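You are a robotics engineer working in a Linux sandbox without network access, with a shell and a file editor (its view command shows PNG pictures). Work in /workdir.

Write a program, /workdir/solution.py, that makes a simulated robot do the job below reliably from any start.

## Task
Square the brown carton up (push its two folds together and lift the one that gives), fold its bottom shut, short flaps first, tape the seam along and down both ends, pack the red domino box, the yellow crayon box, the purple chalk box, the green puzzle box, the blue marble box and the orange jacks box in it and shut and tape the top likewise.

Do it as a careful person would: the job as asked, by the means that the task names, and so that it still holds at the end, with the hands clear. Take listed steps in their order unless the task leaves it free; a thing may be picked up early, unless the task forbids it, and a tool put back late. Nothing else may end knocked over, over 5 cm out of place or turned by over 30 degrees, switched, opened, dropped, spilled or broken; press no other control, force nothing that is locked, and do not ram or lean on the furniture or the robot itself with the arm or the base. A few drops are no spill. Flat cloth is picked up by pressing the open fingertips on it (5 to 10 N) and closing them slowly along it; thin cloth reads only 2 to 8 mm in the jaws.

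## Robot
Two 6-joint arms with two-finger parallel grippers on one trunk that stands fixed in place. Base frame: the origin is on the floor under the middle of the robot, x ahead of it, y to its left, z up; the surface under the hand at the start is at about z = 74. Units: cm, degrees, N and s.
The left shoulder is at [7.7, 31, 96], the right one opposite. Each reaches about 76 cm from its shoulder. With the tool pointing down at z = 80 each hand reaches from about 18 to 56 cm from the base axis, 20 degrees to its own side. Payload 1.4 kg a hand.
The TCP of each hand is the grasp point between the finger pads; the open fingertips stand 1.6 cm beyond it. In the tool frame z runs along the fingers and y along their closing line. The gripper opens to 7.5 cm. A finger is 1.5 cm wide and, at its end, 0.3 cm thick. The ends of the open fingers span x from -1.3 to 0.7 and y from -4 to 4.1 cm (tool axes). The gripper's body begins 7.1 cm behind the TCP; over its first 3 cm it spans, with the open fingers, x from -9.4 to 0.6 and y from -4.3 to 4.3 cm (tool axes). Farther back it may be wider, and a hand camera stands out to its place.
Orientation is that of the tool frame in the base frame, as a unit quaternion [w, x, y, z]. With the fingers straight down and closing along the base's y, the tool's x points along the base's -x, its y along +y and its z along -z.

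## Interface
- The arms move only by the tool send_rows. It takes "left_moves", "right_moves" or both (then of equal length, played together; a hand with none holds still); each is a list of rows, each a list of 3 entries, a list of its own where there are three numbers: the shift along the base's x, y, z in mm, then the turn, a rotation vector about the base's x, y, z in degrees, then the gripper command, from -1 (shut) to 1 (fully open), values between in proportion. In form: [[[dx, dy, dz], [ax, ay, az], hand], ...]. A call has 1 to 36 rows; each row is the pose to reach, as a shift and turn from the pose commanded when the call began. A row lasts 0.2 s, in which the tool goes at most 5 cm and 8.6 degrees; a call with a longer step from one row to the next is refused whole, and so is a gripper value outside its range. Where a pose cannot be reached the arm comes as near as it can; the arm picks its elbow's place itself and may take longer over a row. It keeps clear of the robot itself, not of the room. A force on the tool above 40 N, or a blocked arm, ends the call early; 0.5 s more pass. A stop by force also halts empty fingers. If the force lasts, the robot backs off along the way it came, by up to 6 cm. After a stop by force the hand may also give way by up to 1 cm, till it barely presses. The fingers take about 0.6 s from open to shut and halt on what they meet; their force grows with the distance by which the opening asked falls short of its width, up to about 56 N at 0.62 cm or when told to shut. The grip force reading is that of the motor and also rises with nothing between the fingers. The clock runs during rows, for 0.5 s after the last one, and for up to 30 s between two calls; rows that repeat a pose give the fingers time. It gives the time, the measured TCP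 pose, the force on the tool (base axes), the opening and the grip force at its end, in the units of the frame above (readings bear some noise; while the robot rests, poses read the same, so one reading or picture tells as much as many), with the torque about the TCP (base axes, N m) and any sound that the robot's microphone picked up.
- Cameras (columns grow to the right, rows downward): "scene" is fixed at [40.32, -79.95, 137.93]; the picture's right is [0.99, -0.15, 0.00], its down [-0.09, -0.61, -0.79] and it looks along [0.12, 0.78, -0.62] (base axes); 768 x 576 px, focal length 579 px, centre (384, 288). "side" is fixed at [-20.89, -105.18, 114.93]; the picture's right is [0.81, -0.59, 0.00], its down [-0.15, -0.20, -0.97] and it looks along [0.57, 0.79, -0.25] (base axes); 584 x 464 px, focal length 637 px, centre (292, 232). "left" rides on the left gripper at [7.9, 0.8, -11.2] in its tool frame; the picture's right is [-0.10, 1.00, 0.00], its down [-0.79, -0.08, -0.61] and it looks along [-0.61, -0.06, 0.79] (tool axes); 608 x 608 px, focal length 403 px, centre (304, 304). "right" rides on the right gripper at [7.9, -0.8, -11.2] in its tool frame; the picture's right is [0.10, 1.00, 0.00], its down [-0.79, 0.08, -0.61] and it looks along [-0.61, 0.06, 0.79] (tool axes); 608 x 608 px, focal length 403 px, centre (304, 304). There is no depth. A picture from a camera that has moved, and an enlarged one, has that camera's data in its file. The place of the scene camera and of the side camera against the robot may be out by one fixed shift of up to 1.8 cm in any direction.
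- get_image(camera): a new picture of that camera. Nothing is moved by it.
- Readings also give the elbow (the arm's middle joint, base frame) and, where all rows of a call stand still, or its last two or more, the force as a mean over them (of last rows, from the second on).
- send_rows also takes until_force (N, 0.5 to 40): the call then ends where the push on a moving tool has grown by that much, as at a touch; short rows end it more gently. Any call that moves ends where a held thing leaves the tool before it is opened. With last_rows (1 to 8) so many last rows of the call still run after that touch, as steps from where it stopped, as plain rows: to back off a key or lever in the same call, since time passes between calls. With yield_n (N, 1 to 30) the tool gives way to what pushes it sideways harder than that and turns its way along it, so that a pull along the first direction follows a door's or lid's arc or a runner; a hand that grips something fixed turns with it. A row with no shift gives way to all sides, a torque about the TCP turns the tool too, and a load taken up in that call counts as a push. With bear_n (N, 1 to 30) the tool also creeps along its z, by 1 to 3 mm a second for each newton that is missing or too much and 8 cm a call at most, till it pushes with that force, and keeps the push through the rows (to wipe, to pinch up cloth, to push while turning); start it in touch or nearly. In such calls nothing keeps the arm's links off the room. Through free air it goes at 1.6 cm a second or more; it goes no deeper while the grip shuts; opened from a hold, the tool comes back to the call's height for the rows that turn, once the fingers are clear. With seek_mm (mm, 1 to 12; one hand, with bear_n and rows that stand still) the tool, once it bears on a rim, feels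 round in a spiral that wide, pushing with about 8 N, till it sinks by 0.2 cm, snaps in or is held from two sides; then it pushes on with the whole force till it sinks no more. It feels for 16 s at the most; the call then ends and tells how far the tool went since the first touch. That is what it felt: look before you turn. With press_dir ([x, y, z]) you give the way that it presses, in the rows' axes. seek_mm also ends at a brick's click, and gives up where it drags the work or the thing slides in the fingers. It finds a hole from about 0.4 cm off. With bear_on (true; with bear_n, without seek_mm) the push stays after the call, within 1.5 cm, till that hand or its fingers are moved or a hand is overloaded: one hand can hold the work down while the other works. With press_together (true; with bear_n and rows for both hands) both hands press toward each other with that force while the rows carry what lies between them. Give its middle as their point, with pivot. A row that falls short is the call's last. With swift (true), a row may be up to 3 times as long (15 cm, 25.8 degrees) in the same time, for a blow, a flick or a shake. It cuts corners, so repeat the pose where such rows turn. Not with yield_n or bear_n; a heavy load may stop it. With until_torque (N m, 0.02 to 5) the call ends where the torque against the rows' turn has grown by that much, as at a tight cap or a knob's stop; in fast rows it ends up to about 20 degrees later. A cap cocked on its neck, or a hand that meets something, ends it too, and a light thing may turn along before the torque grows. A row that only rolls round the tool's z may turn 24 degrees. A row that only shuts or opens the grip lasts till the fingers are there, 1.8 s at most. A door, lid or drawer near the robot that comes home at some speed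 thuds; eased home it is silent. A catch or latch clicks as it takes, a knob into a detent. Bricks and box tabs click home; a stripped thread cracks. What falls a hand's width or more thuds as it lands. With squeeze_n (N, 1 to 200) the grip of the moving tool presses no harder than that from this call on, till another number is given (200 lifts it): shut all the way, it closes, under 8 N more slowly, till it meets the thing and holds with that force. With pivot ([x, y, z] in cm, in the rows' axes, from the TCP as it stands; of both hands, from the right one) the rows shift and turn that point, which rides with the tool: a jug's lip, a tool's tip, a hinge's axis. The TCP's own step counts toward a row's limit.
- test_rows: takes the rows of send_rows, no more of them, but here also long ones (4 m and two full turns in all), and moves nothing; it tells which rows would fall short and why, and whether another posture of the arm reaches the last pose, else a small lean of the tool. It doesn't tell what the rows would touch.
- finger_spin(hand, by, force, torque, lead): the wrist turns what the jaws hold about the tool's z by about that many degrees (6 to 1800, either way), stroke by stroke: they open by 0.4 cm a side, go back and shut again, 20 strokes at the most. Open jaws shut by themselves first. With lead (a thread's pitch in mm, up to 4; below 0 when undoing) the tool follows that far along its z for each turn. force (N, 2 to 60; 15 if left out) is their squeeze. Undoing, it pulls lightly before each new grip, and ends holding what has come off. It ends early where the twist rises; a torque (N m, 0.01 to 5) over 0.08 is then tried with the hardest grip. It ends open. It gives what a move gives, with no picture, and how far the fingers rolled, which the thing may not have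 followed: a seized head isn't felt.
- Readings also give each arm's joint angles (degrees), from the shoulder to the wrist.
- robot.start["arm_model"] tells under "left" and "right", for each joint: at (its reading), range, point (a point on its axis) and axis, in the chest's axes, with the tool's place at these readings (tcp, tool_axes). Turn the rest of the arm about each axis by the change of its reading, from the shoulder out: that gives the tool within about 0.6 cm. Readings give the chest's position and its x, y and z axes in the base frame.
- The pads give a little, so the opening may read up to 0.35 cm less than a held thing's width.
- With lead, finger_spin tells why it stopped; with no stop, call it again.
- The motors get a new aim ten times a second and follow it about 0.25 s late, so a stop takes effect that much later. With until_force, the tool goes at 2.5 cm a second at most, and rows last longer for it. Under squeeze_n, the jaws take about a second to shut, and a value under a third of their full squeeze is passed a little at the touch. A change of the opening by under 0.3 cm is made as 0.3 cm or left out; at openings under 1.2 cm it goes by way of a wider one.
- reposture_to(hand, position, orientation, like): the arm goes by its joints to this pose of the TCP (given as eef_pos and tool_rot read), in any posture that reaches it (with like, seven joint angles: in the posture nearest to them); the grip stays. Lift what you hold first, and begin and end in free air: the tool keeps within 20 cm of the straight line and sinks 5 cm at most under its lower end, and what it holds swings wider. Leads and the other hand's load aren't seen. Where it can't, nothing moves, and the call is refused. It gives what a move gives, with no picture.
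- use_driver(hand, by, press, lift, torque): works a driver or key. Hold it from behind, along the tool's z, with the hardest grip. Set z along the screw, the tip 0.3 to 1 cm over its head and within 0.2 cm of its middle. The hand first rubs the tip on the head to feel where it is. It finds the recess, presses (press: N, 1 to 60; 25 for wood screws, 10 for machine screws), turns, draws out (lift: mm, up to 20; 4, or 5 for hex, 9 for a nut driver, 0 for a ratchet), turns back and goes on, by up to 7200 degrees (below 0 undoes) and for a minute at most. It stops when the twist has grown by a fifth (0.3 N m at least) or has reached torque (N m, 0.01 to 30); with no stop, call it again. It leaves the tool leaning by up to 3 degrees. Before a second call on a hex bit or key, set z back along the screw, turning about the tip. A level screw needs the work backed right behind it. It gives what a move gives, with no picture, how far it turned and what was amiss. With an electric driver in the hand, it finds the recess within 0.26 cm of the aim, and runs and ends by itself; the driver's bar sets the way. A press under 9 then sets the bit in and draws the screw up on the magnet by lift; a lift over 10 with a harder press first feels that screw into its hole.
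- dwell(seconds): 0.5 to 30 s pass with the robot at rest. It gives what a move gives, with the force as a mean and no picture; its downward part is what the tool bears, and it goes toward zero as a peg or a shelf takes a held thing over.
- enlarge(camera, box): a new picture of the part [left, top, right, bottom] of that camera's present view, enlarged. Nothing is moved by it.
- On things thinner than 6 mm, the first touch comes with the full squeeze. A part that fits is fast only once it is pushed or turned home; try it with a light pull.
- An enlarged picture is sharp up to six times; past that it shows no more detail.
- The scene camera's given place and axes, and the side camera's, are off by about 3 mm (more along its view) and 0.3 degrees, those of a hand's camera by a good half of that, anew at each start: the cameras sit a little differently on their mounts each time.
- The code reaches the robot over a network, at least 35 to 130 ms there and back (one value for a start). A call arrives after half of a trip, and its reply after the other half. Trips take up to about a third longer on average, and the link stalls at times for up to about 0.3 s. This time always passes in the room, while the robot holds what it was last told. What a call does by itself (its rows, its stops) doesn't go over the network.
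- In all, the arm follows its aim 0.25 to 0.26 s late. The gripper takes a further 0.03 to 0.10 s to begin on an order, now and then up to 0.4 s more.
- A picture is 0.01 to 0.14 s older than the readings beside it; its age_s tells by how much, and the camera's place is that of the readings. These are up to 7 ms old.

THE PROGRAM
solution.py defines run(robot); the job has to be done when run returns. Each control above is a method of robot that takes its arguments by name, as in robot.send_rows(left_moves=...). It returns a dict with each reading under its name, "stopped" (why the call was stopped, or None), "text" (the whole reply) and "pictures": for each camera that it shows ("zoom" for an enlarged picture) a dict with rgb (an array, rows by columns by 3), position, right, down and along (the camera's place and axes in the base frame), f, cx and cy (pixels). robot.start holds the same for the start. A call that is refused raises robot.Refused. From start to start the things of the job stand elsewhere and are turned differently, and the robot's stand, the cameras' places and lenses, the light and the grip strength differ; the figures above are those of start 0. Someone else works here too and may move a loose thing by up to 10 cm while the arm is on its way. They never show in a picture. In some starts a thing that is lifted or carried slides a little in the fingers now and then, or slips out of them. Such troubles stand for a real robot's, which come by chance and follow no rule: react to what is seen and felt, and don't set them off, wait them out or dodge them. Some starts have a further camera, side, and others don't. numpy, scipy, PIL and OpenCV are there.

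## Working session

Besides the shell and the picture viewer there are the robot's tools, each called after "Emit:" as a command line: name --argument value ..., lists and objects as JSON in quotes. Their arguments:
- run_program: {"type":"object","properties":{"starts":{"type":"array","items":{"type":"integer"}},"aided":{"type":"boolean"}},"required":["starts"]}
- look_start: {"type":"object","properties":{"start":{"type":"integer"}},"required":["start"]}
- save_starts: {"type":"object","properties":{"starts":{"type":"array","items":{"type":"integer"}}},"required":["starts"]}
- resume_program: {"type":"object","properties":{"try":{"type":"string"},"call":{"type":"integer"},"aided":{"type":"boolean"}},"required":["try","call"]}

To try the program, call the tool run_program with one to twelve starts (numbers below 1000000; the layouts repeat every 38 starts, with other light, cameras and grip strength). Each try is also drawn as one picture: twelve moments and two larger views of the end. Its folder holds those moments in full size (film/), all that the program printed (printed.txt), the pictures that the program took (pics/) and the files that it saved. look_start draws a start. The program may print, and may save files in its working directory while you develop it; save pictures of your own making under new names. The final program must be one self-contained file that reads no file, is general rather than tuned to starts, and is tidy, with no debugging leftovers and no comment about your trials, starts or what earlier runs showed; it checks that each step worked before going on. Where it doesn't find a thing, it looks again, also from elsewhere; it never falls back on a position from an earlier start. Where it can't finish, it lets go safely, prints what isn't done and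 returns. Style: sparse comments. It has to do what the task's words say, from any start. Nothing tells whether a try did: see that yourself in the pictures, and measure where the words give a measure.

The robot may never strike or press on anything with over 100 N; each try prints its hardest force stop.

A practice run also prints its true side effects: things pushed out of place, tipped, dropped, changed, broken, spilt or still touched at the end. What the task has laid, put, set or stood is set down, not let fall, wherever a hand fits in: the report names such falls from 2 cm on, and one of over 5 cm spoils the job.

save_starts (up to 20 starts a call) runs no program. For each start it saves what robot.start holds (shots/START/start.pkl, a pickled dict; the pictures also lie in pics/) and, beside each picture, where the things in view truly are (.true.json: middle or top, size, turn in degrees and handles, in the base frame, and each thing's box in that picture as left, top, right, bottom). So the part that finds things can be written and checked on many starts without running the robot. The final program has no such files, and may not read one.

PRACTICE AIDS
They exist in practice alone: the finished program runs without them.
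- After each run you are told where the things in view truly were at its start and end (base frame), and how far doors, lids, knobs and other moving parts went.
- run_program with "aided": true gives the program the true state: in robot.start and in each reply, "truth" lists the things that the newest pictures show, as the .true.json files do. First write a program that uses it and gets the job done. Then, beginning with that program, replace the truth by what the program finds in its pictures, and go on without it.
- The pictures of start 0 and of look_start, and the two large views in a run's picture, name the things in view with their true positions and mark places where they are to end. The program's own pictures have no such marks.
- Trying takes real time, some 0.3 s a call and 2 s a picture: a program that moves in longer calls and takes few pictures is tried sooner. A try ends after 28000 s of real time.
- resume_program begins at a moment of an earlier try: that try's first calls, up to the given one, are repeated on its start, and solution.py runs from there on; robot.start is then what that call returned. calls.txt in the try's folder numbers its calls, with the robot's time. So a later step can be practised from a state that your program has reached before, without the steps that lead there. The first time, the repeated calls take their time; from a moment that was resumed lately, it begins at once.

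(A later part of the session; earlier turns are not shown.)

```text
truly, at the start (base frame, cm): red domino box middle [35.8, 23.1, 75.7], turned 4.0 degrees; brown carton inside top [44.5, -19.5, 81.8], turned -90.0 degrees; yellow crayon box middle [63.4, 21.7, 75.1], turned -172.0 degrees; purple chalk box middle [66.4, 1.4, 75.3], turned -144.0 degrees; green puzzle box middle [67.7, 12.2, 75.8], turned 152.0 degrees; blue marble box middle [50.2, 15.6, 75.8], turned -82.0 degrees; orange jacks box middle [47.6, -1.8, 75.5], turned 105.0 degrees; brown carton front bottom flap middle [40.1, -19.5, 74.2], turned to 0.0 degrees (shut 90.0, open 0.0); brown carton left bottom flap middle [40.5, -16.0, 74.8], turned to 0.0 degrees (shut 90.0, open 0.0); brown carton back bottom flap middle [40.1, -34.5, 75.1], turned to 0.0 degrees (shut 90.0, open 0.0); brown carton left wall middle [48.5, -16.0, 74.8], turned to 2.0 degrees (shut 90.0, open 0.0); brown carton right bottom flap middle [40.5, -38.0, 74.4], turned to -0.0 degrees (shut 90.0, open 0.0); brown carton back wall middle [48.5, -34.5, 75.1], turned to 178.0 degrees (shut 90.0, open 0.0); brown carton right wall middle [48.5, -38.0, 74.4], turned to 2.0 degrees (shut 90.0, open 0.0); brown carton left top flap middle [56.5, -16.0, 74.8], turned to 0.0 degrees (shut 90.0, open 0.0); brown carton front top flap middle [56.9, -19.5, 74.2], turned to 0.0 degrees (shut 90.0, open 0.0)
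truly, at the end (base frame, cm): brown carton middle [48.1, -19.6, 78.7], turned -144.0 degrees; red domino box middle [38.0, -13.5, 76.4], turned -146.0 degrees; brown carton inside top [43.6, -13.3, 74.8], turned -144.0 degrees; yellow crayon box middle [42.0, -19.5, 75.8], turned 28.0 degrees; purple chalk box middle [49.1, -12.7, 76.1], turned -141.0 degrees; green puzzle box middle [46.1, -6.6, 76.5], turned -144.0 degrees; blue marble box middle [44.9, -16.5, 78.9], turned -142.0 degrees; orange jacks box middle [41.8, -10.8, 79.7], turned -144.0 degrees; brown carton back wall middle [39.2, -7.0, 78.7], turned to 89.7 degrees (shut 90.0, open 0.0); brown carton back top flap middle [41.5, -10.1, 83.3], turned to 90.2 degrees (shut 90.0, open 0.0); brown carton left top flap middle [49.6, -9.0, 82.9], turned to 89.9 degrees (shut 90.0, open 0.0); brown carton right top flap middle [37.7, -17.6, 82.9], turned to 89.9 degrees (shut 90.0, open 0.0); brown carton left wall middle [52.8, -6.8, 78.7], turned to 90.3 degrees (shut 90.0, open 0.0); brown carton back bottom flap middle [41.5, -10.1, 74.2], turned to 90.0 degrees (shut 90.0, open 0.0); red tape gun middle [49.6, -61.6, 76.9], turned 10.0 degrees; brown carton front top flap middle [45.9, -16.5, 83.3], turned to 90.2 degrees (shut 90.0, open 0.0)
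truly, parts that move: brown carton front bottom flap turns from 90 (shut) to 0 (open) degrees: 0 at the start, -1.4 to 90.3 on the way, 90 at the end; brown carton left bottom flap turns from 90 (shut) to 0 (open) degrees: 0 at the start, 0 to 128.9 on the way, 89.7 at the end; brown carton back bottom flap turns from 90 (shut) to 0 (open) degrees: 0 at the start, -0.5 to 90.3 on the way, 90 at the end; brown carton left wall turns from 90 (shut) to 0 (open) degrees: 2 at the start, 2 to 135 on the way, 90.3 at the end; brown carton right bottom flap turns from 90 (shut) to 0 (open) degrees: -0 at the start, -0 to 120.6 on the way, 89.7 at the end; brown carton back wall turns from 90 (shut) to 0 (open) degrees: 178 at the start, 52.7 to 178 on the way, 89.7 at the end; brown carton right wall turns from 90 (shut) to 0 (open) degrees: 2 at the start, 2 to 135 on the way, 90.3 at the end; brown carton left top flap turns from 90 (shut) to 0 (open) degrees: 0 at the start, 0 to 126.1 on the way, 89.9 at the end
Stopped: right hand would fall short: row 2, 3, 4, 5, 6 (row 2: the arm would meet the robot's body; short by 1.0 cm and 1.0 degrees; another posture of the arm reaches the last pose). Not done: turning the carton for the top's second strip, taping the top's second end, putting the tape gun back.

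start 114: the program ran to its end; ended at 2341 s after 1534 calls; force stops 0; side effects: none; picture: runs/151_start114/film.png
truly, at the start (base frame, cm): brown carton middle [49.4, -17.3, 74.2], turned -98.0 degrees; red domino box middle [37.5, 9.6, 75.7], turned -49.0 degrees; brown carton inside top [45.4, -16.8, 81.8], turned -98.0 degrees; yellow crayon box middle [51.6, 4.6, 75.1], turned -126.0 degrees; purple chalk box middle [56.7, 30.0, 75.3], turned 27.0 degrees; green puzzle box middle [37.5, 21.0, 75.8], turned -34.0 degrees; blue marble box middle [53.6, 18.2, 75.8], turned -5.0 degrees; orange jacks box middle [64.0, 5.9, 75.5], turned -16.0 degrees; pink gift tray middle [50.0, 62.8, 76.5], turned -90.0 degrees; brown carton left bottom flap middle [42.0, -12.7, 74.8], turned to 0.0 degrees (shut 90.0, open 0.0); brown carton front bottom flap middle [41.1, -16.2, 74.2], turned to 0.0 degrees (shut 90.0, open 0.0); brown carton back bottom flap middle [38.9, -31.0, 75.1], turned to 0.0 degrees (shut 90.0, open 0.0); brown carton left wall middle [49.9, -13.9, 74.8], turned to 2.0 degrees (shut 90.0, open 0.0); brown carton right bottom flap middle [38.8, -34.5, 74.4], turned to -0.0 degrees (shut 90.0, open 0.0); brown carton back wall middle [47.2, -32.2, 75.1], turned to 178.0 degrees (shut 90.0, open 0.0); brown carton left top flap middle [57.8, -15.0, 74.8], turned to 0.0 degrees (shut 90.0, open 0.0)
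truly, at the end (base frame, cm): brown carton middle [51.0, -13.5, 78.7], turned -92.0 degrees; red domino box middle [39.8, -17.8, 76.4], turned -94.0 degrees; brown carton inside top [43.3, -13.3, 74.8], turned -92.0 degrees; yellow crayon box middle [46.3, -18.4, 75.8], turned 87.0 degrees; purple chalk box middle [46.2, -8.4, 76.1], turned 93.0 degrees; green puzzle box middle [39.9, -7.3, 76.5], turned -91.0 degrees; blue marble box middle [46.8, -14.0, 78.9], turned 92.0 degrees; orange jacks box middle [40.6, -14.2, 79.7], turned 92.0 degrees; brown carton right top flap middle [43.1, -20.4, 82.9], turned to 90.0 degrees (shut 90.0, open 0.0); brown carton right wall middle [42.9, -24.2, 78.7], turned to 91.4 degrees (shut 90.0, open 0.0); brown carton back top flap middle [39.4, -12.8, 83.3], turned to 90.2 degrees (shut 90.0, open 0.0); brown carton right bottom flap middle [43.1, -20.4, 74.5], turned to 89.7 degrees (shut 90.0, open 0.0); brown carton back wall middle [35.6, -12.6, 78.7], turned to 88.6 degrees (shut 90.0, open 0.0); brown carton front top flap middle [47.1, -13.4, 83.3], turned to 90.3 degrees (shut 90.0, open 0.0); brown carton back bottom flap middle [39.4, -12.8, 74.2], turned to 90.0 degrees (shut 90.0, open 0.0)
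truly, parts that move: brown carton left bottom flap turns from 90 (shut) to 0 (open) degrees: 0 at the start, 0 to 122.2 on the way, 89.7 at the end; brown carton front bottom flap turns from 90 (shut) to 0 (open) degrees: 0 at the start, -1.5 to 90.3 on the way, 90 at the end; brown carton back bottom flap turns from 90 (shut) to 0 (open) degrees: 0 at the start, -0.7 to 90.3 on the way, 90 at the end; brown carton left wall turns from 90 (shut) to 0 (open) degrees: 2 at the start, 2 to 135 on the way, 91.4 at the end; brown carton right bottom flap turns from 90 (shut) to 0 (open) degrees: -0 at the start, -0 to 125.7 on the way, 89.7 at the end; brown carton back wall turns from 90 (shut) to 0 (open) degrees: 178 at the start, 45 to 178 on the way, 88.6 at the end; brown carton left top flap turns from 90 (shut) to 0 (open) degrees: 0 at the start, 0 to 126.2 on the way, 90 at the end; brown carton right wall turns from 90 (shut) to 0 (open) degrees: 2 at the start, 2 to 135 on the way, 91.4 at the end
The carton is packed and taped.

start 115: the program ran to its end; ended at 2635 s after 1699 calls; force stops 0; side effects: none; picture: runs/151_start115/film.png
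truly, at the start (base frame, cm): brown carton middle [47.9, -14.0, 74.2], turned -74.0 degrees; red domino box middle [34.4, 3.5, 75.7], turned -158.0 degrees; brown carton inside top [44.1, -15.1, 81.8], turned -74.0 degrees; yellow crayon box middle [45.2, 7.4, 75.1], turned 91.0 degrees; purple chalk box middle [55.9, 6.6, 75.3], turned 82.0 degrees; green puzzle box middle [64.9, 20.5, 75.8], turned 129.0 degrees; blue marble box middle [43.5, 23.9, 75.8], turned 42.0 degrees; orange jacks box middle [68.6, 4.9, 75.5], turned 124.0 degrees; brown carton front bottom flap middle [39.8, -16.3, 74.2], turned to 0.0 degrees (shut 90.0, open 0.0); brown carton left bottom flap middle [39.3, -12.8, 74.8], turned to 0.0 degrees (shut 90.0, open 0.0); brown carton back bottom flap middle [43.9, -30.7, 75.1], turned to 0.0 degrees (shut 90.0, open 0.0); brown carton left wall middle [47.0, -10.7, 74.8], turned to 2.0 degrees (shut 90.0, open 0.0); brown carton right bottom flap middle [45.2, -34.0, 74.4], turned to -0.0 degrees (shut 90.0, open 0.0); brown carton back wall middle [52.0, -28.5, 75.1], turned to 178.0 degrees (shut 90.0, open 0.0); brown carton right wall middle [52.9, -31.9, 74.4], turned to 2.0 degrees (shut 90.0, open 0.0); pink gift tray middle [50.0, 62.8, 76.5], turned -90.0 degrees
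truly, at the end (base frame, cm): brown carton middle [51.6, -13.1, 78.7], turned -90.0 degrees; red domino box middle [40.6, -18.3, 76.4], turned 91.0 degrees; brown carton inside top [43.9, -13.1, 74.8], turned -90.0 degrees; yellow crayon box middle [48.0, -18.5, 75.8], turned -96.0 degrees; purple chalk box middle [47.4, -8.2, 76.1], turned 96.0 degrees; green puzzle box middle [40.3, -6.9, 76.5], turned -93.0 degrees; blue marble box middle [48.0, -14.0, 78.9], turned 94.0 degrees; orange jacks box middle [38.7, -13.0, 79.7], turned -88.0 degrees; red tape gun middle [52.1, -53.7, 76.9], turned 27.0 degrees; brown carton right wall middle [44.0, -24.1, 78.7], turned to 91.1 degrees (shut 90.0, open 0.0); brown carton right top flap middle [44.1, -20.3, 82.9], turned to 90.0 degrees (shut 90.0, open 0.0); brown carton right bottom flap middle [44.1, -20.3, 74.5], turned to 89.7 degrees (shut 90.0, open 0.0)
truly, parts that move: brown carton front bottom flap turns from 90 (shut) to 0 (open) degrees: 0 at the start, -1.4 to 90.3 on the way, 90 at the end; brown carton left bottom flap turns from 90 (shut) to 0 (open) degrees: 0 at the start, 0 to 123.9 on the way, 89.7 at the end; brown carton back bottom flap turns from 90 (shut) to 0 (open) degrees: 0 at the start, -0.9 to 90.3 on the way, 90 at the end; brown carton left wall turns from 90 (shut) to 0 (open) degrees: 2 at the start, 2 to 135 on the way, 91.1 at the end; brown carton right bottom flap turns from 90 (shut) to 0 (open) degrees: -0 at the start, -0 to 120.6 on the way, 89.7 at the end; brown carton back wall turns from 90 (shut) to 0 (open) degrees: 178 at the start, 45 to 178 on the way, 88.9 at the end; brown carton right wall turns from 90 (shut) to 0 (open) degrees: 2 at the start, 2 to 135 on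 the way, 91.1 at the end; brown carton left top flap turns from 90 (shut) to 0 (open) degrees: 0 at the start, -1.2 to 125.7 on the way, 90 at the end
The carton is packed and taped.

start 116: the program ran to its end; ended at 2132 s after 1384 calls; force stops 0; side effects: none; picture: runs/151_start116/film.png
truly, at the start (base frame, cm): brown carton middle [41.1, -21.8, 74.2], turned -95.0 degrees; red domino box middle [41.6, -0.5, 75.7], turned 95.0 degrees; brown carton inside top [37.2, -21.5, 81.8], turned -95.0 degrees; yellow crayon box middle [52.9, 3.2, 75.1], turned 50.0 degrees; purple chalk box middle [67.1, 3.2, 75.3], turned -80.0 degrees; green puzzle box middle [61.6, 22.6, 75.8], turned 129.0 degrees; blue marble box middle [41.0, 19.8, 75.8], turned -176.0 degrees; orange jacks box middle [72.7, 14.0, 75.5], turned -168.0 degrees; brown carton left bottom flap middle [33.4, -17.6, 74.8], turned to 0.0 degrees (shut 90.0, open 0.0); pink gift tray middle [50.0, 57.8, 76.5], turned -90.0 degrees; brown carton front bottom flap middle [32.8, -21.1, 74.2], turned to 0.0 degrees (shut 90.0, open 0.0); brown carton left wall middle [41.4, -18.3, 74.8], turned to 2.0 degrees (shut 90.0, open 0.0); brown carton back bottom flap middle [31.5, -36.0, 75.1], turned to 0.0 degrees (shut 90.0, open 0.0); brown carton left top flap middle [49.4, -19.0, 74.8], turned to 0.0 degrees (shut 90.0, open 0.0); brown carton back wall middle [39.8, -36.8, 75.1], turned to 178.0 degrees (shut 90.0, open 0.0); brown carton right bottom flap middle [31.6, -39.6, 74.4], turned to -0.0 degrees (shut 90.0, open 0.0)
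truly, at the end (base frame, cm): brown carton middle [51.0, -14.0, 78.7], turned -92.0 degrees; red domino box middle [40.1, -18.4, 76.4], turned 86.0 degrees; yellow crayon box middle [46.7, -19.0, 75.8], turned -93.0 degrees; purple chalk box middle [46.2, -8.8, 76.1], turned 88.0 degrees; green puzzle box middle [39.8, -7.6, 76.5], turned -92.0 degrees; blue marble box middle [46.8, -14.7, 78.9], turned -88.0 degrees; orange jacks box middle [40.1, -13.4, 79.7], turned -91.0 degrees; brown carton left top flap middle [43.5, -6.3, 82.9], turned to 90.0 degrees (shut 90.0, open 0.0); brown carton left wall middle [43.7, -2.4, 78.7], turned to 90.8 degrees (shut 90.0, open 0.0); brown carton back top flap middle [39.4, -13.4, 83.3], turned to 90.1 degrees (shut 90.0, open 0.0); brown carton back wall middle [35.6, -13.3, 78.7], turned to 89.2 degrees (shut 90.0, open 0.0); brown carton left bottom flap middle [43.5, -6.3, 74.5], turned to 89.7 degrees (shut 90.0, open 0.0); brown carton front top flap middle [47.2, -13.9, 83.3], turned to 90.3 degrees (shut 90.0, open 0.0); brown carton back bottom flap middle [39.4, -13.4, 74.2], turned to 90.0 degrees (shut 90.0, open 0.0); brown carton right top flap middle [43.1, -21.0, 82.9], turned to 90.0 degrees (shut 90.0, open 0.0); brown carton front bottom flap middle [47.2, -13.9, 74.2], turned to 90.0 degrees (shut 90.0, open 0.0)
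truly, parts that move: brown carton left bottom flap turns from 90 (shut) to 0 (open) degrees: 0 at the start, 0 to 117.9 on the way, 89.7 at the end; brown carton front bottom flap turns from 90 (shut) to 0 (open) degrees: 0 at the start, -1.3 to 90.3 on the way, 90 at the end; brown carton left wall turns from 90 (shut) to 0 (open) degrees: 2 at the start, 2 to 135 on the way, 90.8 at the end; brown carton back bottom flap turns from 90 (shut) to 0 (open) degrees: 0 at the start, -1.5 to 90.3 on the way, 90 at the end; brown carton left top flap turns from 90 (shut) to 0 (open) degrees: 0 at the start, 0 to 122.7 on the way, 90 at the end; brown carton back wall turns from 90 (shut) to 0 (open) degrees: 178 at the start, 57.3 to 178 on the way, 89.2 at the end; brown carton right bottom flap turns from 90 (shut) to 0 (open) degrees: -0 at the start, -0 to 125.7 on the way, 89.7 at the end; brown carton right wall turns from 90 (shut) to 0 (open) degrees: 2 at the start, 2 to 135 on the way, 90.8 at the end
The carton is packed and taped.

start 117: the program ran to its end; ended at 1350 s after 820 calls; force stops 1, the hardest at 40 N; side effects: none; picture: runs/151_start117/film.png
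truly, at the start (base frame, cm): brown carton middle [38.5, -9.5, 74.2], turned -90.0 degrees; red domino box middle [23.6, 7.3, 75.7], turned 71.0 degrees; brown carton inside top [34.5, -9.5, 81.8], turned -90.0 degrees; yellow crayon box middle [57.1, 17.6, 75.1], turned 79.0 degrees; purple chalk box middle [36.5, 6.6, 75.3], turned 33.0 degrees; green puzzle box middle [40.7, 22.1, 75.8], turned 7.0 degrees; blue marble box middle [44.9, 32.4, 75.8], turned 15.0 degrees; orange jacks box middle [54.2, 28.5, 75.5], turned 30.0 degrees; brown carton front bottom flap middle [30.1, -9.5, 74.2], turned to 0.0 degrees (shut 90.0, open 0.0); brown carton left bottom flap middle [30.5, -6.0, 74.8], turned to 0.0 degrees (shut 90.0, open 0.0); brown carton left wall middle [38.5, -6.0, 74.8], turned to 2.0 degrees (shut 90.0, open 0.0); brown carton back bottom flap middle [30.1, -24.5, 75.1], turned to 0.0 degrees (shut 90.0, open 0.0); brown carton back wall middle [38.5, -24.5, 75.1], turned to 178.0 degrees (shut 90.0, open 0.0); brown carton right bottom flap middle [30.5, -28.0, 74.4], turned to -0.0 degrees (shut 90.0, open 0.0); brown carton right wall middle [38.5, -28.0, 74.4], turned to 2.0 degrees (shut 90.0, open 0.0); brown carton left top flap middle [46.5, -6.0, 74.8], turned to 0.0 degrees (shut 90.0, open 0.0)
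truly, at the end (base frame, cm): brown carton middle [50.9, -12.9, 86.1], turned 90.0 degrees; red domino box middle [23.6, 7.3, 75.7], turned 71.0 degrees; brown carton inside top [43.3, -13.0, 90.1], turned 90.0 degrees; yellow crayon box middle [57.1, 17.6, 75.1], turned 79.0 degrees; purple chalk box middle [27.0, 19.7, 75.3], turned -20.0 degrees; green puzzle box middle [40.7, 22.1, 75.8], turned 7.0 degrees; blue marble box middle [44.9, 32.4, 75.8], turned 15.0 degrees; orange jacks box middle [54.2, 28.5, 75.5], turned 30.0 degrees; red tape gun middle [52.5, -43.7, 76.9], turned 120.0 degrees; brown carton right bottom flap middle [43.2, -5.6, 90.3], turned to 90.1 degrees (shut 90.0, open 0.0); brown carton back bottom flap middle [39.4, -12.9, 90.7], turned to 90.4 degrees (shut 90.0, open 0.0); brown carton right wall middle [43.2, -1.8, 86.1], turned to 89.6 degrees (shut 90.0, open 0.0); brown carton back wall middle [35.6, -12.9, 86.1], turned to 90.4 degrees (shut 90.0, open 0.0); brown carton front bottom flap middle [47.1, -13.0, 90.7], turned to 90.3 degrees (shut 90.0, open 0.0); brown carton left bottom flap middle [43.3, -20.3, 90.3], turned to 90.1 degrees (shut 90.0, open 0.0); brown carton left wall middle [43.3, -24.1, 86.1], turned to 89.6 degrees (shut 90.0, open 0.0)
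truly, parts that move: brown carton front bottom flap turns from 90 (shut) to 0 (open) degrees: 0 at the start, -1.4 to 90.4 on the way, 90.3 at the end; brown carton left bottom flap turns from 90 (shut) to 0 (open) degrees: 0 at the start, 0 to 122.6 on the way, 90.1 at the end; brown carton left wall turns from 90 (shut) to 0 (open) degrees: 2 at the start, 2 to 135 on the way, 89.6 at the end; brown carton back bottom flap turns from 90 (shut) to 0 (open) degrees: 0 at the start, -0.1 to 90.4 on the way, 90.4 at the end; brown carton back wall turns from 90 (shut) to 0 (open) degrees: 178 at the start, 45 to 178 on the way, 90.4 at the end; brown carton right bottom flap turns from 90 (shut) to 0 (open) degrees: -0 at the start, -0 to 122.1 on the way, 90.1 at the end; brown carton right wall turns from 90 (shut) to 0 (open) degrees: 2 at the start, 2 to 135 on the way, 89.6 at the end; brown carton left top flap turns from 90 (shut) to 0 (open) degrees: 0 at the start, 0 to 1.4 on the way, 1.4 at the end
Stopped: the gun cannot be gripped. Not done: taping the bottom's second end, turning it upright, packing the red box, packing the yellow box, packing the purple box, packing the green box, packing the blue box, packing the orange box, folding the top shut, turning the carton for the top's second strip, taping the top's second end, putting the tape gun back.
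While clearing up: the gun cannot be gripped

start 118: the program ran to its end; ended at 2198 s after 1458 calls; force stops 0; side effects: none; picture: runs/151_start118/film.png
truly, at the start (base frame, cm): brown carton middle [45.7, -23.6, 74.2], turned -68.0 degrees; red domino box middle [50.9, -1.4, 75.7], turned 10.0 degrees; brown carton inside top [42.0, -25.0, 81.8], turned -68.0 degrees; yellow crayon box middle [57.6, 18.8, 75.1], turned -171.0 degrees; purple chalk box middle [33.6, -0.4, 75.3], turned 127.0 degrees; green puzzle box middle [45.2, 10.8, 75.8], turned 75.0 degrees; blue marble box middle [34.8, 20.5, 75.8], turned 56.0 degrees; orange jacks box middle [66.2, 1.5, 75.5], turned 79.0 degrees; brown carton left bottom flap middle [37.0, -23.3, 74.8], turned to 0.0 degrees (shut 90.0, open 0.0); brown carton front bottom flap middle [37.9, -26.7, 74.2], turned to 0.0 degrees (shut 90.0, open 0.0); brown carton left wall middle [44.4, -20.3, 74.8], turned to 2.0 degrees (shut 90.0, open 0.0); brown carton back bottom flap middle [43.5, -40.6, 75.1], turned to 0.0 degrees (shut 90.0, open 0.0); brown carton left top flap middle [51.8, -17.3, 74.8], turned to 0.0 degrees (shut 90.0, open 0.0); brown carton front top flap middle [53.5, -20.5, 74.2], turned to 0.0 degrees (shut 90.0, open 0.0); brown carton back wall middle [51.3, -37.5, 75.1], turned to 178.0 degrees (shut 90.0, open 0.0); brown carton right bottom flap middle [45.1, -43.7, 74.4], turned to -0.0 degrees (shut 90.0, open 0.0)
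truly, at the end (base frame, cm): brown carton middle [51.3, -13.8, 78.7], turned -93.0 degrees; red domino box middle [40.2, -17.6, 76.4], turned -96.0 degrees; brown carton inside top [43.7, -13.4, 74.8], turned -93.0 degrees; yellow crayon box middle [46.9, -18.6, 75.8], turned 84.0 degrees; purple chalk box middle [46.9, -8.7, 76.1], turned 93.0 degrees; green puzzle box middle [40.3, -7.1, 76.5], turned 88.0 degrees; blue marble box middle [46.9, -14.4, 78.9], turned 89.0 degrees; orange jacks box middle [40.5, -13.1, 79.7], turned 88.0 degrees; brown carton left top flap middle [44.0, -5.9, 82.9], turned to 90.0 degrees (shut 90.0, open 0.0); brown carton back top flap middle [39.8, -13.0, 83.3], turned to 90.1 degrees (shut 90.0, open 0.0); brown carton left wall middle [44.3, -2.1, 78.7], turned to 90.6 degrees (shut 90.0, open 0.0); brown carton back wall middle [36.0, -12.7, 78.7], turned to 89.4 degrees (shut 90.0, open 0.0); brown carton front top flap middle [47.5, -13.6, 83.3], turned to 90.3 degrees (shut 90.0, open 0.0); brown carton left bottom flap middle [44.0, -5.9, 74.5], turned to 89.7 degrees (shut 90.0, open 0.0); brown carton right top flap middle [43.3, -20.6, 82.9], turned to 90.0 degrees (shut 90.0, open 0.0); brown carton back bottom flap middle [39.8, -13.0, 74.2], turned to 90.0 degrees (shut 90.0, open 0.0)
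truly, parts that move: brown carton left bottom flap turns from 90 (shut) to 0 (open) degrees: 0 at the start, 0 to 122.9 on the way, 89.7 at the end; brown carton front bottom flap turns from 90 (shut) to 0 (open) degrees: 0 at the start, -1.4 to 90.3 on the way, 90 at the end; brown carton left wall turns from 90 (shut) to 0 (open) degrees: 2 at the start, 2 to 135 on the way, 90.6 at the end; brown carton back bottom flap turns from 90 (shut) to 0 (open) degrees: 0 at the start, -1.6 to 90.3 on the way, 90 at the end; brown carton left top flap turns from 90 (shut) to 0 (open) degrees: 0 at the start, 0 to 126.1 on the way, 90 at the end; brown carton front top flap turns from 90 (shut) to 0 (open) degrees: 0 at the start, -12.3 to 90.3 on the way, 90.3 at the end; brown carton back wall turns from 90 (shut) to 0 (open) degrees: 178 at the start, 45 to 178 on the way, 89.4 at the end; brown carton right bottom flap turns from 90 (shut) to 0 (open) degrees: -0 at the start, -0 to 127.3 on the way, 89.7 at the end
The carton is packed and taped.

start 119: the program ran to its end; ended at 2449 s after 1615 calls; force stops 0; side effects: none; picture: runs/151_start119/film.png
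truly, at the start (base frame, cm): brown carton middle [41.2, -17.2, 74.2], turned -67.0 degrees; red domino box middle [31.1, 5.1, 75.7], turned -51.0 degrees; brown carton inside top [37.6, -18.8, 81.8], turned -67.0 degrees; yellow crayon box middle [43.5, 5.3, 75.1], turned -160.0 degrees; purple chalk box middle [55.7, 5.8, 75.3], turned 83.0 degrees; green puzzle box middle [45.8, 17.6, 75.8], turned 27.0 degrees; blue marble box middle [38.2, 28.6, 75.8], turned 54.0 degrees; orange jacks box middle [65.9, 18.5, 75.5], turned 80.0 degrees; brown carton left bottom flap middle [32.5, -17.1, 74.8], turned to 0.0 degrees (shut 90.0, open 0.0); brown carton front bottom flap middle [33.5, -20.5, 74.2], turned to 0.0 degrees (shut 90.0, open 0.0); brown carton left wall middle [39.9, -14.0, 74.8], turned to 2.0 degrees (shut 90.0, open 0.0); brown carton back bottom flap middle [39.3, -34.3, 75.1], turned to 0.0 degrees (shut 90.0, open 0.0); brown carton left top flap middle [47.2, -10.9, 74.8], turned to 0.0 degrees (shut 90.0, open 0.0); brown carton front top flap middle [49.0, -14.0, 74.2], turned to 0.0 degrees (shut 90.0, open 0.0); brown carton back wall middle [47.0, -31.1, 75.1], turned to 178.0 degrees (shut 90.0, open 0.0); pink gift tray middle [45.0, 62.8, 76.5], turned -90.0 degrees
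truly, at the end (base frame, cm): brown carton middle [51.5, -12.8, 78.7], turned -89.0 degrees; red domino box middle [40.3, -18.2, 76.4], turned 90.0 degrees; brown carton inside top [43.8, -13.0, 74.8], turned -89.0 degrees; yellow crayon box middle [47.0, -18.0, 75.8], turned 87.0 degrees; purple chalk box middle [46.5, -8.3, 76.1], turned 95.0 degrees; green puzzle box middle [40.0, -6.7, 76.5], turned 89.0 degrees; blue marble box middle [47.5, -14.0, 78.8], turned 93.0 degrees; orange jacks box middle [41.3, -14.0, 79.6], turned 92.0 degrees; red tape gun middle [46.5, -50.2, 76.9], turned 14.0 degrees; brown carton right wall middle [44.0, -23.8, 78.7], turned to 92.4 degrees (shut 90.0, open 0.0); brown carton right top flap middle [44.1, -20.0, 82.9], turned to 90.0 degrees (shut 90.0, open 0.0); brown carton right bottom flap middle [44.1, -20.0, 74.5], turned to 89.7 degrees (shut 90.0, open 0.0); brown carton back top flap middle [39.9, -12.4, 83.3], turned to 90.3 degrees (shut 90.0, open 0.0); brown carton back wall middle [36.1, -12.5, 78.7], turned to 87.6 degrees (shut 90.0, open 0.0); brown carton front top flap middle [47.7, -12.9, 83.3], turned to 90.3 degrees (shut 90.0, open 0.0); pink gift tray middle [45.0, 62.8, 76.5], turned -90.0 degrees
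truly, parts that move: brown carton left bottom flap turns from 90 (shut) to 0 (open) degrees: 0 at the start, 0 to 123.4 on the way, 89.7 at the end; brown carton front bottom flap turns from 90 (shut) to 0 (open) degrees: 0 at the start, -1.3 to 90.3 on the way, 90 at the end; brown carton left wall turns from 90 (shut) to 0 (open) degrees: 2 at the start, 2 to 135 on the way, 92.4 at the end; brown carton back bottom flap turns from 90 (shut) to 0 (open) degrees: 0 at the start, -0.5 to 90.3 on the way, 90 at the end; brown carton left top flap turns from 90 (shut) to 0 (open) degrees: 0 at the start, -1.1 to 126.1 on the way, 90 at the end; brown carton front top flap turns from 90 (shut) to 0 (open) degrees: 0 at the start, -12 to 90.3 on the way, 90.3 at the end; brown carton back wall turns from 90 (shut) to 0 (open) degrees: 178 at the start, 45 to 178 on the way, 87.6 at the end; brown carton right bottom flap turns from 90 (shut) to 0 (open) degrees: -0 at the start, -0 to 123.2 on the way, 89.7 at the end
The carton is packed and taped.

start 120: the program ran to its end; ended at 2248 s after 1447 calls; force stops 0; side effects: none; picture: runs/151_start120/film.png
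truly, at the start (base frame, cm): brown carton middle [57.4, -19.8, 74.2], turned -120.0 degrees; red domino box middle [60.0, 2.7, 75.7], turned 162.0 degrees; brown carton inside top [54.0, -17.8, 81.8], turned -120.0 degrees; yellow crayon box middle [40.3, -9.6, 75.1], turned 175.0 degrees; purple chalk box middle [44.5, 21.1, 75.3], turned -167.0 degrees; green puzzle box middle [54.4, 18.7, 75.8], turned -87.0 degrees; blue marble box middle [40.0, 3.6, 75.8], turned -19.0 degrees; orange jacks box middle [70.3, 3.9, 75.5], turned 5.0 degrees; brown carton back bottom flap middle [42.6, -28.5, 75.1], turned to 0.0 degrees (shut 90.0, open 0.0); brown carton right bottom flap middle [41.1, -31.8, 74.4], turned to -0.0 degrees (shut 90.0, open 0.0); brown carton back wall middle [49.8, -32.8, 75.1], turned to 178.0 degrees (shut 90.0, open 0.0); brown carton front bottom flap middle [50.2, -15.6, 74.2], turned to 0.0 degrees (shut 90.0, open 0.0); brown carton right wall middle [48.0, -35.8, 74.4], turned to 2.0 degrees (shut 90.0, open 0.0); brown carton left bottom flap middle [52.3, -12.8, 74.8], turned to 0.0 degrees (shut 90.0, open 0.0); brown carton left wall middle [59.2, -16.8, 74.8], turned to 2.0 degrees (shut 90.0, open 0.0); brown carton back top flap middle [57.0, -37.0, 75.1], turned to 0.0 degrees (shut 90.0, open 0.0)
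truly, at the end (base frame, cm): brown carton middle [51.7, -13.4, 78.7], turned -92.0 degrees; red domino box middle [40.5, -17.5, 76.4], turned 85.0 degrees; brown carton inside top [44.0, -13.1, 74.8], turned -92.0 degrees; yellow crayon box middle [47.4, -18.3, 75.8], turned 86.0 degrees; purple chalk box middle [46.5, -8.3, 76.1], turned -89.0 degrees; green puzzle box middle [40.0, -6.9, 76.5], turned -94.0 degrees; blue marble box middle [47.7, -13.8, 78.9], turned 91.0 degrees; orange jacks box middle [41.2, -13.2, 79.7], turned 91.0 degrees; red tape gun middle [60.7, -57.8, 76.9], turned -10.0 degrees; brown carton right wall middle [43.6, -24.0, 78.7], turned to 92.2 degrees (shut 90.0, open 0.0); brown carton right top flap middle [43.9, -20.2, 82.9], turned to 90.0 degrees (shut 90.0, open 0.0); brown carton right bottom flap middle [43.9, -20.2, 74.5], turned to 89.7 degrees (shut 90.0, open 0.0); brown carton front top flap middle [47.9, -13.3, 83.3], turned to 90.3 degrees (shut 90.0, open 0.0)
truly, parts that move: brown carton back bottom flap turns from 90 (shut) to 0 (open) degrees: 0 at the start, -1.8 to 90.3 on the way, 90 at the end; brown carton right bottom flap turns from 90 (shut) to 0 (open) degrees: -0 at the start, -0 to 127.1 on the way, 89.7 at the end; brown carton back wall turns from 90 (shut) to 0 (open) degrees: 178 at the start, 57.4 to 178 on the way, 87.8 at the end; brown carton front bottom flap turns from 90 (shut) to 0 (open) degrees: 0 at the start, -1.5 to 90.3 on the way, 90 at the end; brown carton right wall turns from 90 (shut) to 0 (open) degrees: 2 at the start, 2 to 135 on the way, 92.2 at the end; brown carton left bottom flap turns from 90 (shut) to 0 (open) degrees: 0 at the start, 0 to 123.7 on the way, 89.7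 at the end; brown carton left wall turns from 90 (shut) to 0 (open) degrees: 2 at the start, 2 to 135 on the way, 92.2 at the end; brown carton back top flap turns from 90 (shut) to 0 (open) degrees: 0 at the start, -11.8 to 90.3 on the way, 90.1 at the end
The carton is packed and taped.

start 121: the program ran to its end; ended at 2208 s after 1480 calls; force stops 0; side effects: none; picture: runs/151_start121/film.png
truly, at the start (base frame, cm): red domino box middle [37.0, 0.8, 75.7], turned 1.0 degrees; brown carton inside top [54.3, -8.3, 81.8], turned -147.0 degrees; yellow crayon box middle [53.9, 12.4, 75.1], turned -168.0 degrees; purple chalk box middle [67.9, 22.2, 75.3], turned 113.0 degrees; green puzzle box middle [47.9, 23.6, 75.8], turned -121.0 degrees; blue marble box middle [39.6, 9.9, 75.8], turned 96.0 degrees; orange jacks box middle [57.4, 28.9, 75.5], turned 114.0 degrees; brown carton back bottom flap middle [39.4, -12.9, 75.1], turned to 0.0 degrees (shut 90.0, open 0.0); brown carton right bottom flap middle [36.7, -15.2, 74.4], turned to -0.0 degrees (shut 90.0, open 0.0); brown carton back wall middle [44.0, -19.9, 75.1], turned to 178.0 degrees (shut 90.0, open 0.0); brown carton right wall middle [41.0, -21.8, 74.4], turned to 2.0 degrees (shut 90.0, open 0.0); brown carton right top flap middle [45.5, -28.5, 74.4], turned to -0.0 degrees (shut 90.0, open 0.0); brown carton back top flap middle [48.6, -26.9, 75.1], turned to 0.0 degrees (shut 90.0, open 0.0); brown carton front bottom flap middle [51.9, -4.7, 74.2], turned to 0.0 degrees (shut 90.0, open 0.0); brown carton left bottom flap middle [55.0, -3.0, 74.8], turned to 0.0 degrees (shut 90.0, open 0.0); brown carton left wall middle [59.4, -9.7, 74.8], turned to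 2.0 degrees (shut 90.0, open 0.0)
truly, at the end (base frame, cm): brown carton middle [50.9, -13.8, 78.7], turned -90.0 degrees; red domino box middle [39.7, -17.9, 76.4], turned -92.0 degrees; brown carton inside top [43.2, -13.8, 74.8], turned -90.0 degrees; yellow crayon box middle [46.4, -18.3, 75.8], turned 86.0 degrees; purple chalk box middle [45.9, -8.7, 76.1], turned -87.0 degrees; green puzzle box middle [39.3, -8.6, 76.5], turned -91.0 degrees; blue marble box middle [46.6, -14.2, 78.9], turned 93.0 degrees; orange jacks box middle [40.0, -14.1, 79.7], turned -89.0 degrees; brown carton left top flap middle [43.1, -6.1, 82.9], turned to 90.0 degrees (shut 90.0, open 0.0); brown carton left wall middle [43.3, -2.3, 78.7], turned to 92.4 degrees (shut 90.0, open 0.0); brown carton back top flap middle [39.4, -13.1, 83.3], turned to 90.2 degrees (shut 90.0, open 0.0); brown carton left bottom flap middle [43.1, -6.1, 74.5], turned to 89.7 degrees (shut 90.0, open 0.0); brown carton back wall middle [35.5, -13.1, 78.7], turned to 87.6 degrees (shut 90.0, open 0.0); brown carton front top flap middle [47.1, -13.8, 83.3], turned to 90.3 degrees (shut 90.0, open 0.0); brown carton back bottom flap middle [39.4, -13.1, 74.2], turned to 90.0 degrees (shut 90.0, open 0.0); brown carton right wall middle [43.1, -24.6, 78.7], turned to 92.4 degrees (shut 90.0, open 0.0)
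truly, parts that move: brown carton back bottom flap turns from 90 (shut) to 0 (open) degrees: 0 at the start, -2.5 to 90.3 on the way, 90 at the end; brown carton right bottom flap turns from 90 (shut) to 0 (open) degrees: -0 at the start, -0.1 to 123.1 on the way, 89.7 at the end; brown carton back wall turns from 90 (shut) to 0 (open) degrees: 178 at the start, 45 to 178 on the way, 87.6 at the end; brown carton right wall turns from 90 (shut) to 0 (open) degrees: 2 at the start, 2 to 135 on the way, 92.4 at the end; brown carton right top flap turns from 90 (shut) to 0 (open) degrees: -0 at the start, -0.1 to 102.8 on the way, 90 at the end; brown carton back top flap turns from 90 (shut) to 0 (open) degrees: 0 at the start, -11.5 to 90.3 on the way, 90.2 at the end; brown carton front bottom flap turns from 90 (shut) to 0 (open) degrees: 0 at the start, -1.4 to 90.3 on the way, 90 at the end; brown carton left bottom flap turns from 90 (shut) to 0 (open) degrees: 0 at the start, 0 to 126.6 on the way, 89.7 at the end
The carton is packed and taped.
```

```bash
cd /workdir && cat src2/h_gun.py && ls runs/151_start110 | head -20
```

```text
# ---------------------------------------------------------------- the tape gun

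TAPING_GRIP = pose(HANDLE, aim(leaning(X, 15), X))


def handle_grips():
    """Grips from above for carrying the gun, the steadiest first."""
    for flip, lean, along in product((1, -1), (15, 28, 40, 50, 0, -15, -30, -42), (-9.5, -11.5, -14, -16.5)):
        corner = vec(0.7 if lean * flip >= 0 else -1.3, 0, 1.6)
        grip = reaching((along, HANDLE[1], 0.7), aim(leaning(X, lean), -flip * X), corner)
        if GUN.parts[0].outside(apply(grip, outline(2.2))).min() > 0.3 and grip[0, 3] > -17:
            yield grip


CARRYING_GRIPS = sorted(handle_grips(), key=lambda grip: grip[0, 3] < -16)


class Gunner(Handler):
    """Moves the tape gun, and lays tape with it."""

    def gun_grips(self, T, least=0.0, among=CARRYING_GRIPS):
        return [grip for grip in among if self.ease("right", T @ grip, 5.5, ["gun"]) >= least]

    def move_gun(self, places):
        """Carries the gun to the first of these places that one grip serves, or else to where it is easier to take."""
        now = self.where("gun")
        grips = {least: self.gun_grips(now, least) for least in (0.5, 0)}
        if not grips[0]:
            return self.draw_near("gun")

        def first(places):
            return next(((grip, T) for T in places for least in grips
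                         for grip in self.gun_grips(T, least, grips[least])), None)

        def halfway():
            found = self.free_places("gun", (38, 44, 50), (-48, -54, -60), range(-60, 61, 20))
            found.sort(key=lambda p: abs(yaw_of(p[1]) + 25) / 10 - min(p[0], 4))
            return (T for room, T in found if room > 1.5 and gap(T, now)[1] > 15)

        choice = first(places) or first(halfway())
        expect(choice, "there is no place within reach for the tape gun")
        self.take("right", "gun", self.as_planned("gun", choice[0], 5.5), 200, 2.2, GUN_WEIGHT)
        self.put("right", choice[1], 5.5)
        self.see_gun()

    def tip_gun_over(self):
        """Pushes the gun, which stands on an edge, over onto its plate."""
        bot, (shape, T) = self.bot, self.things["gun"]
        way = -(T @ shape.frame)[:3, 2]
        path = self.poking("right", [apply(T @ shape.frame, 7.8 * Z) + 3.4 * Z], [])
        expect(path, "the fallen tape gun is out of reach")
        bot.shut("right")
        bot.make_way("right", path[0])
        bot.travel("right", shifted(path[0], 5 * Z - 2 * way))
        bot.move(right=path[0], step=1.5)
        bot.move(right=shifted(path[0], 8.5 * way), step=0.7)
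        bot.move(right=shifted(path[0], 4 * way + 7 * Z))
        self.things["gun"] = GUN, shifted(T, 8 * way)
        self.find("gun")

    def turn_gun_up(self):
        """Takes the gun, which lies hub down, by its handle and stands it on the rim of its roll."""
        (shape, now), edge = self.things["gun"], tape_gun(-100, 5)
        grips = [shape.frame @ turned(G, rot(X, 180), (0, HANDLE[1], 2.9)) for G in CARRYING_GRIPS]
        grips = [G for G in grips if self.ease("right", now @ G, 5.5, ["gun"]) >= 0]
        places = self.free_places("gun", np.arange(32, 66, 4), np.arange(-72, -30, 4), range(0, 360, 20), shape=edge)
        places.sort(key=lambda p: np.linalg.norm(p[1][:2, 3] - (45, -55)) - 3 * min(p[0], 7))
        ends = [T @ edge.frame @ inv(shape.frame) for room, T in places if room > 3]
        grip, end = next(((G, T) for least in (0.5, 0) for T in ends for G in grips[:4]
                          if self.ease("right", T @ G, 7.5, ["gun"]) >= least), (None, None))
        if grip is None:
            return self.draw_near("gun")
        self.take("right", "gun", self.as_planned("gun", grip, 5.5), 200, 2.2, GUN_WEIGHT)
        self.put("right", end, 7.5, away=Z - 7 * (end @ grip)[:3, 2])
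        self.find("gun")

    def right_gun(self):
        for _ in range(6):
            if self.things["gun"][0] is GUN:
                return
            self.turn_gun_up() if self.things["gun"][0].roll == 180 else self.tip_gun_over()
        raise Failure("the tape gun does not come to lie on its plate")

    def see_gun(self):
        seen = locate([self.bot.view("right")], GUN, self.where("gun"), 3, 15)
        if seen.sure:
            self.things["gun"] = GUN, seen.T
        else:
            self.find("gun")

    def gun_ready(self, T, least=0.0):
        return self.ease("right", T @ TAPING_GRIP, 5.5, ["gun"]) >= least and not self.in_the_way(GUN, T)

    def stage_gun(self):
        """Lays the gun out of the way, turned so that the wrist can take it for taping."""
        for _ in range(6):
            self.right_gun()
            now = self.where("gun")
            if self.gun_ready(now):
                return
            yaws = 10, 22, 35, -110, -125
            places = self.free_places("gun", np.arange(32, 66, 3), np.arange(-76, -44, 3), yaws, self.zones)
            near = self.gun_home if gap(now, self.gun_home)[0] > 12 else now
            places.sort(key=lambda p: gap(p[1], near)[0] + gap(p[1], near)[1] / 8 - 3 * min(p[0], 4))
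            self.move_gun(T for least in (0.9, 0.3) for room, T in places if room > 1.5 and self.gun_ready(T, least))
        raise Failure("the tape gun cannot be laid ready")

    def return_gun(self):
        if self.gun_home is None:
            return
        for _ in range(6):
            self.right_gun()
            off = gap(*(T @ pose((-4, -1, 0)) for T in (self.where("gun"), self.gun_home)))
            if off[0] < 2 and off[1] < 10:
                return
            self.move_gun([self.gun_home])
        raise Failure("the tape gun is not back in its place")

    def pick_gun(self):
        def plan():
            if self.things["gun"][0] is not GUN or not self.gun_ready(self.where("gun")):
                raise Moved("the tape gun has moved")
            return TAPING_GRIP, 5.5, np.eye(4)

        self.take("right", "gun", plan, 200, 2.2, GUN_WEIGHT)
        self.sit_gun(self.bot.arm["right"].grip)

    def rest_gun(self):
        self.put("right", *self.held["right"][2:])
        self.see_gun()

    def sit_gun(self, grip):
        self.bot.arm["right"].carry(GUN, grip, GUN_WEIGHT, apply(inv(grip), ROLLER))

    def see_gun_held(self):
        """Sees how the gun, held upright, sits between the pads."""
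        bot, arm = self.bot, self.bot.arm["right"]
        views = [bot.view("right")]
        tool = bot.read("right")
        guess = tool @ inv(arm.grip)
        views.append(bot.view("scene", guess[:3, 3], 20))

        def slip(T, x):
            return nudged(tool, x) @ inv(tool) @ T

        def fit(x, z, turn):
            start = slip(guess, vec(x, 0, z, 0, turn, 0))
            return Sighting(views, GUN, start, (1.2, 0.8, 0.5, 0.3, 0.2), slip, (0.5, 0.15, 0.5, 1.5, 5, 1.5))

        seen = max((fit(*x) for x in product((0, -1.2, 1.2), (0, -0.8, 0.8), (0, -7, 7, -16, 16))),
                   key=lambda s: s.share + min(s.count, 80) / 200 - 0.01 * gap(s.T, guess)[1])
        expect(seen.share > 0.5 and seen.count > 25, "the tape gun is not to be seen in the hand")
        self.sit_gun(inv(seen.T) @ tool)

    def strip(self, B, force, midway):
        """Rolls tape up the right end wall and along the seam to past its middle. B lies amid the upper hinges."""
        bot, arm, u = self.bot, self.bot.arm["right"], B[:3, 0]
        wall, top, aside = LONG + BOARD + 0.9, 1.3, 0.0

        def roller_at(x, z, tilt):
            down, axle = leaning(-u, tilt), np.cross(u, Z)
            R = np.column_stack([down, np.cross(axle, down), axle])
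            return reaching(apply(B, (x, aside, z)), R, ROLLER) @ arm.grip

        def go(x, z, tilt=12, push=(0, 0), step=0.6, rows=2, steer=0.6):
            nonlocal aside
            pushes = {"right": push[0] * u + push[1] * Z, "left": bot.arm["left"].push[2] * Z - 0.6 * push[0] * u}
            bot.move(right=roller_at(x, z, tilt), push=pushes, step=step, turn=4, rows=rows)
            at = apply(inv(B), bot.tip("right"))
            aside = np.clip(aside - steer * at[1], -2, 2)
            return at

        def up_the_wall():
            go(wall + 2.5, -6.2, step=1.5, steer=0)
            bot.settle("right")
            bot.heard = ""
            edge, ahead = go(wall, -6.2, push=(-1, 0))[0], 0.0
            for z, share in ((-6.4, 0.6), (-6.4, 1), (-4.6, 1), (-3, 1), (-1.6, 1), (-0.5, 0.9), (top - 0.9, 0.7)):
                at = go(np.clip(edge, wall - 2, wall + 2), z - ahead, push=(-share * force, share * (z < 0)))
                if at[2] > 0:
                    break
                edge, ahead = at[0], np.clip(ahead + 0.7 * (at[2] - z) * (z > -6), -1, 2)
                expect(abs(edge - wall) < 2.5, "the roller is not on the carton's wall")
            return edge

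        bot.travel("right", roller_at(wall + 6, -5, 12), step=2.5)
        self.see_gun_held()
        for shift in (0, 1.5, -3):
            B, aside = B @ pose(shift * Y), 0.0
            edge = up_the_wall()
            if "rip" in bot.heard:
                go(edge - 0.2, top + 1.1, push=(-0.5, 0))
                for rise in (0.9, 2.0, 3.0):
                    if go(edge - 2.1, top + rise)[0] < edge - 1.1:
                        break
                at = go(edge - 2.1, top, push=(-1, -force - 1), rows=5)
                for x, tilt in ((8.5, 15), (6.5, 15), (4.5, 15), (2, 22), (0, 25), (-2, 25)):
                    expect(at[2] > -1.5, "the roller is not on the carton")
                    if x == 2:
                        midway()
                    rips = bot.heard.count("rip")
                    at = go(x, np.clip(at[2], top - 1, top + 1), tilt, push=(-1.5, -force - 3))
                    force = min(force + (bot.heard.count("rip") == rips), 8)
                go(at[0], at[2], 30, steer=0, rows=4)
                go(at[0], at[2] + 4, 35, steer=0, step=1)
                go(8, 10, 30, step=2, steer=0)
                break
            go(edge, -1, steer=0)
            go(edge + 2.5, -1, steer=0, step=1)
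        go(19, 7, 20, step=2, steer=0)
        self.see_gun_held()

    def tape_seen(self, B, views):
        """How far tape runs from the top's right edge: down the end wall, and along the seam."""
        runs = []
        for way, normal, length in ((-Z, X, 7), (-X, Z, 21.5)):
            steps = np.arange(0.8, length, 0.5)
            line = apply(B, (LONG + BOARD) * X + steps[:, None, None] * way + np.outer((-4.5, -1.1, 1.1, 4.5), Y))
            taped = np.zeros(len(steps), bool)
            for view in views:
                if unit(apply(inv(B), view.T[:3, 3]) - LONG * X) @ normal > 0.15:
                    pixels = view.project(line)
                    tint = np.log(view.sample(view.rgb, pixels) + 0.01) @ (1, 0, -1)
                    card = np.where(view.sample(view.free, pixels[:, ::3]) > 0.99, tint[:, ::3], 9).min(1)
                    middle = np.where(view.sample(view.free, pixels[:, 1:3]) > 0.99, tint[:, 1:3], 0).max(1)
                    taped |= (middle > card + 0.2) & (card > 0.1)
            bare = ~(taped[:-1] | taped[1:])
            runs.append(steps[np.append(bare, True).argmax()])
        return runs
calls.txt
film
film.png
pics
printed.txt
solution.py
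```

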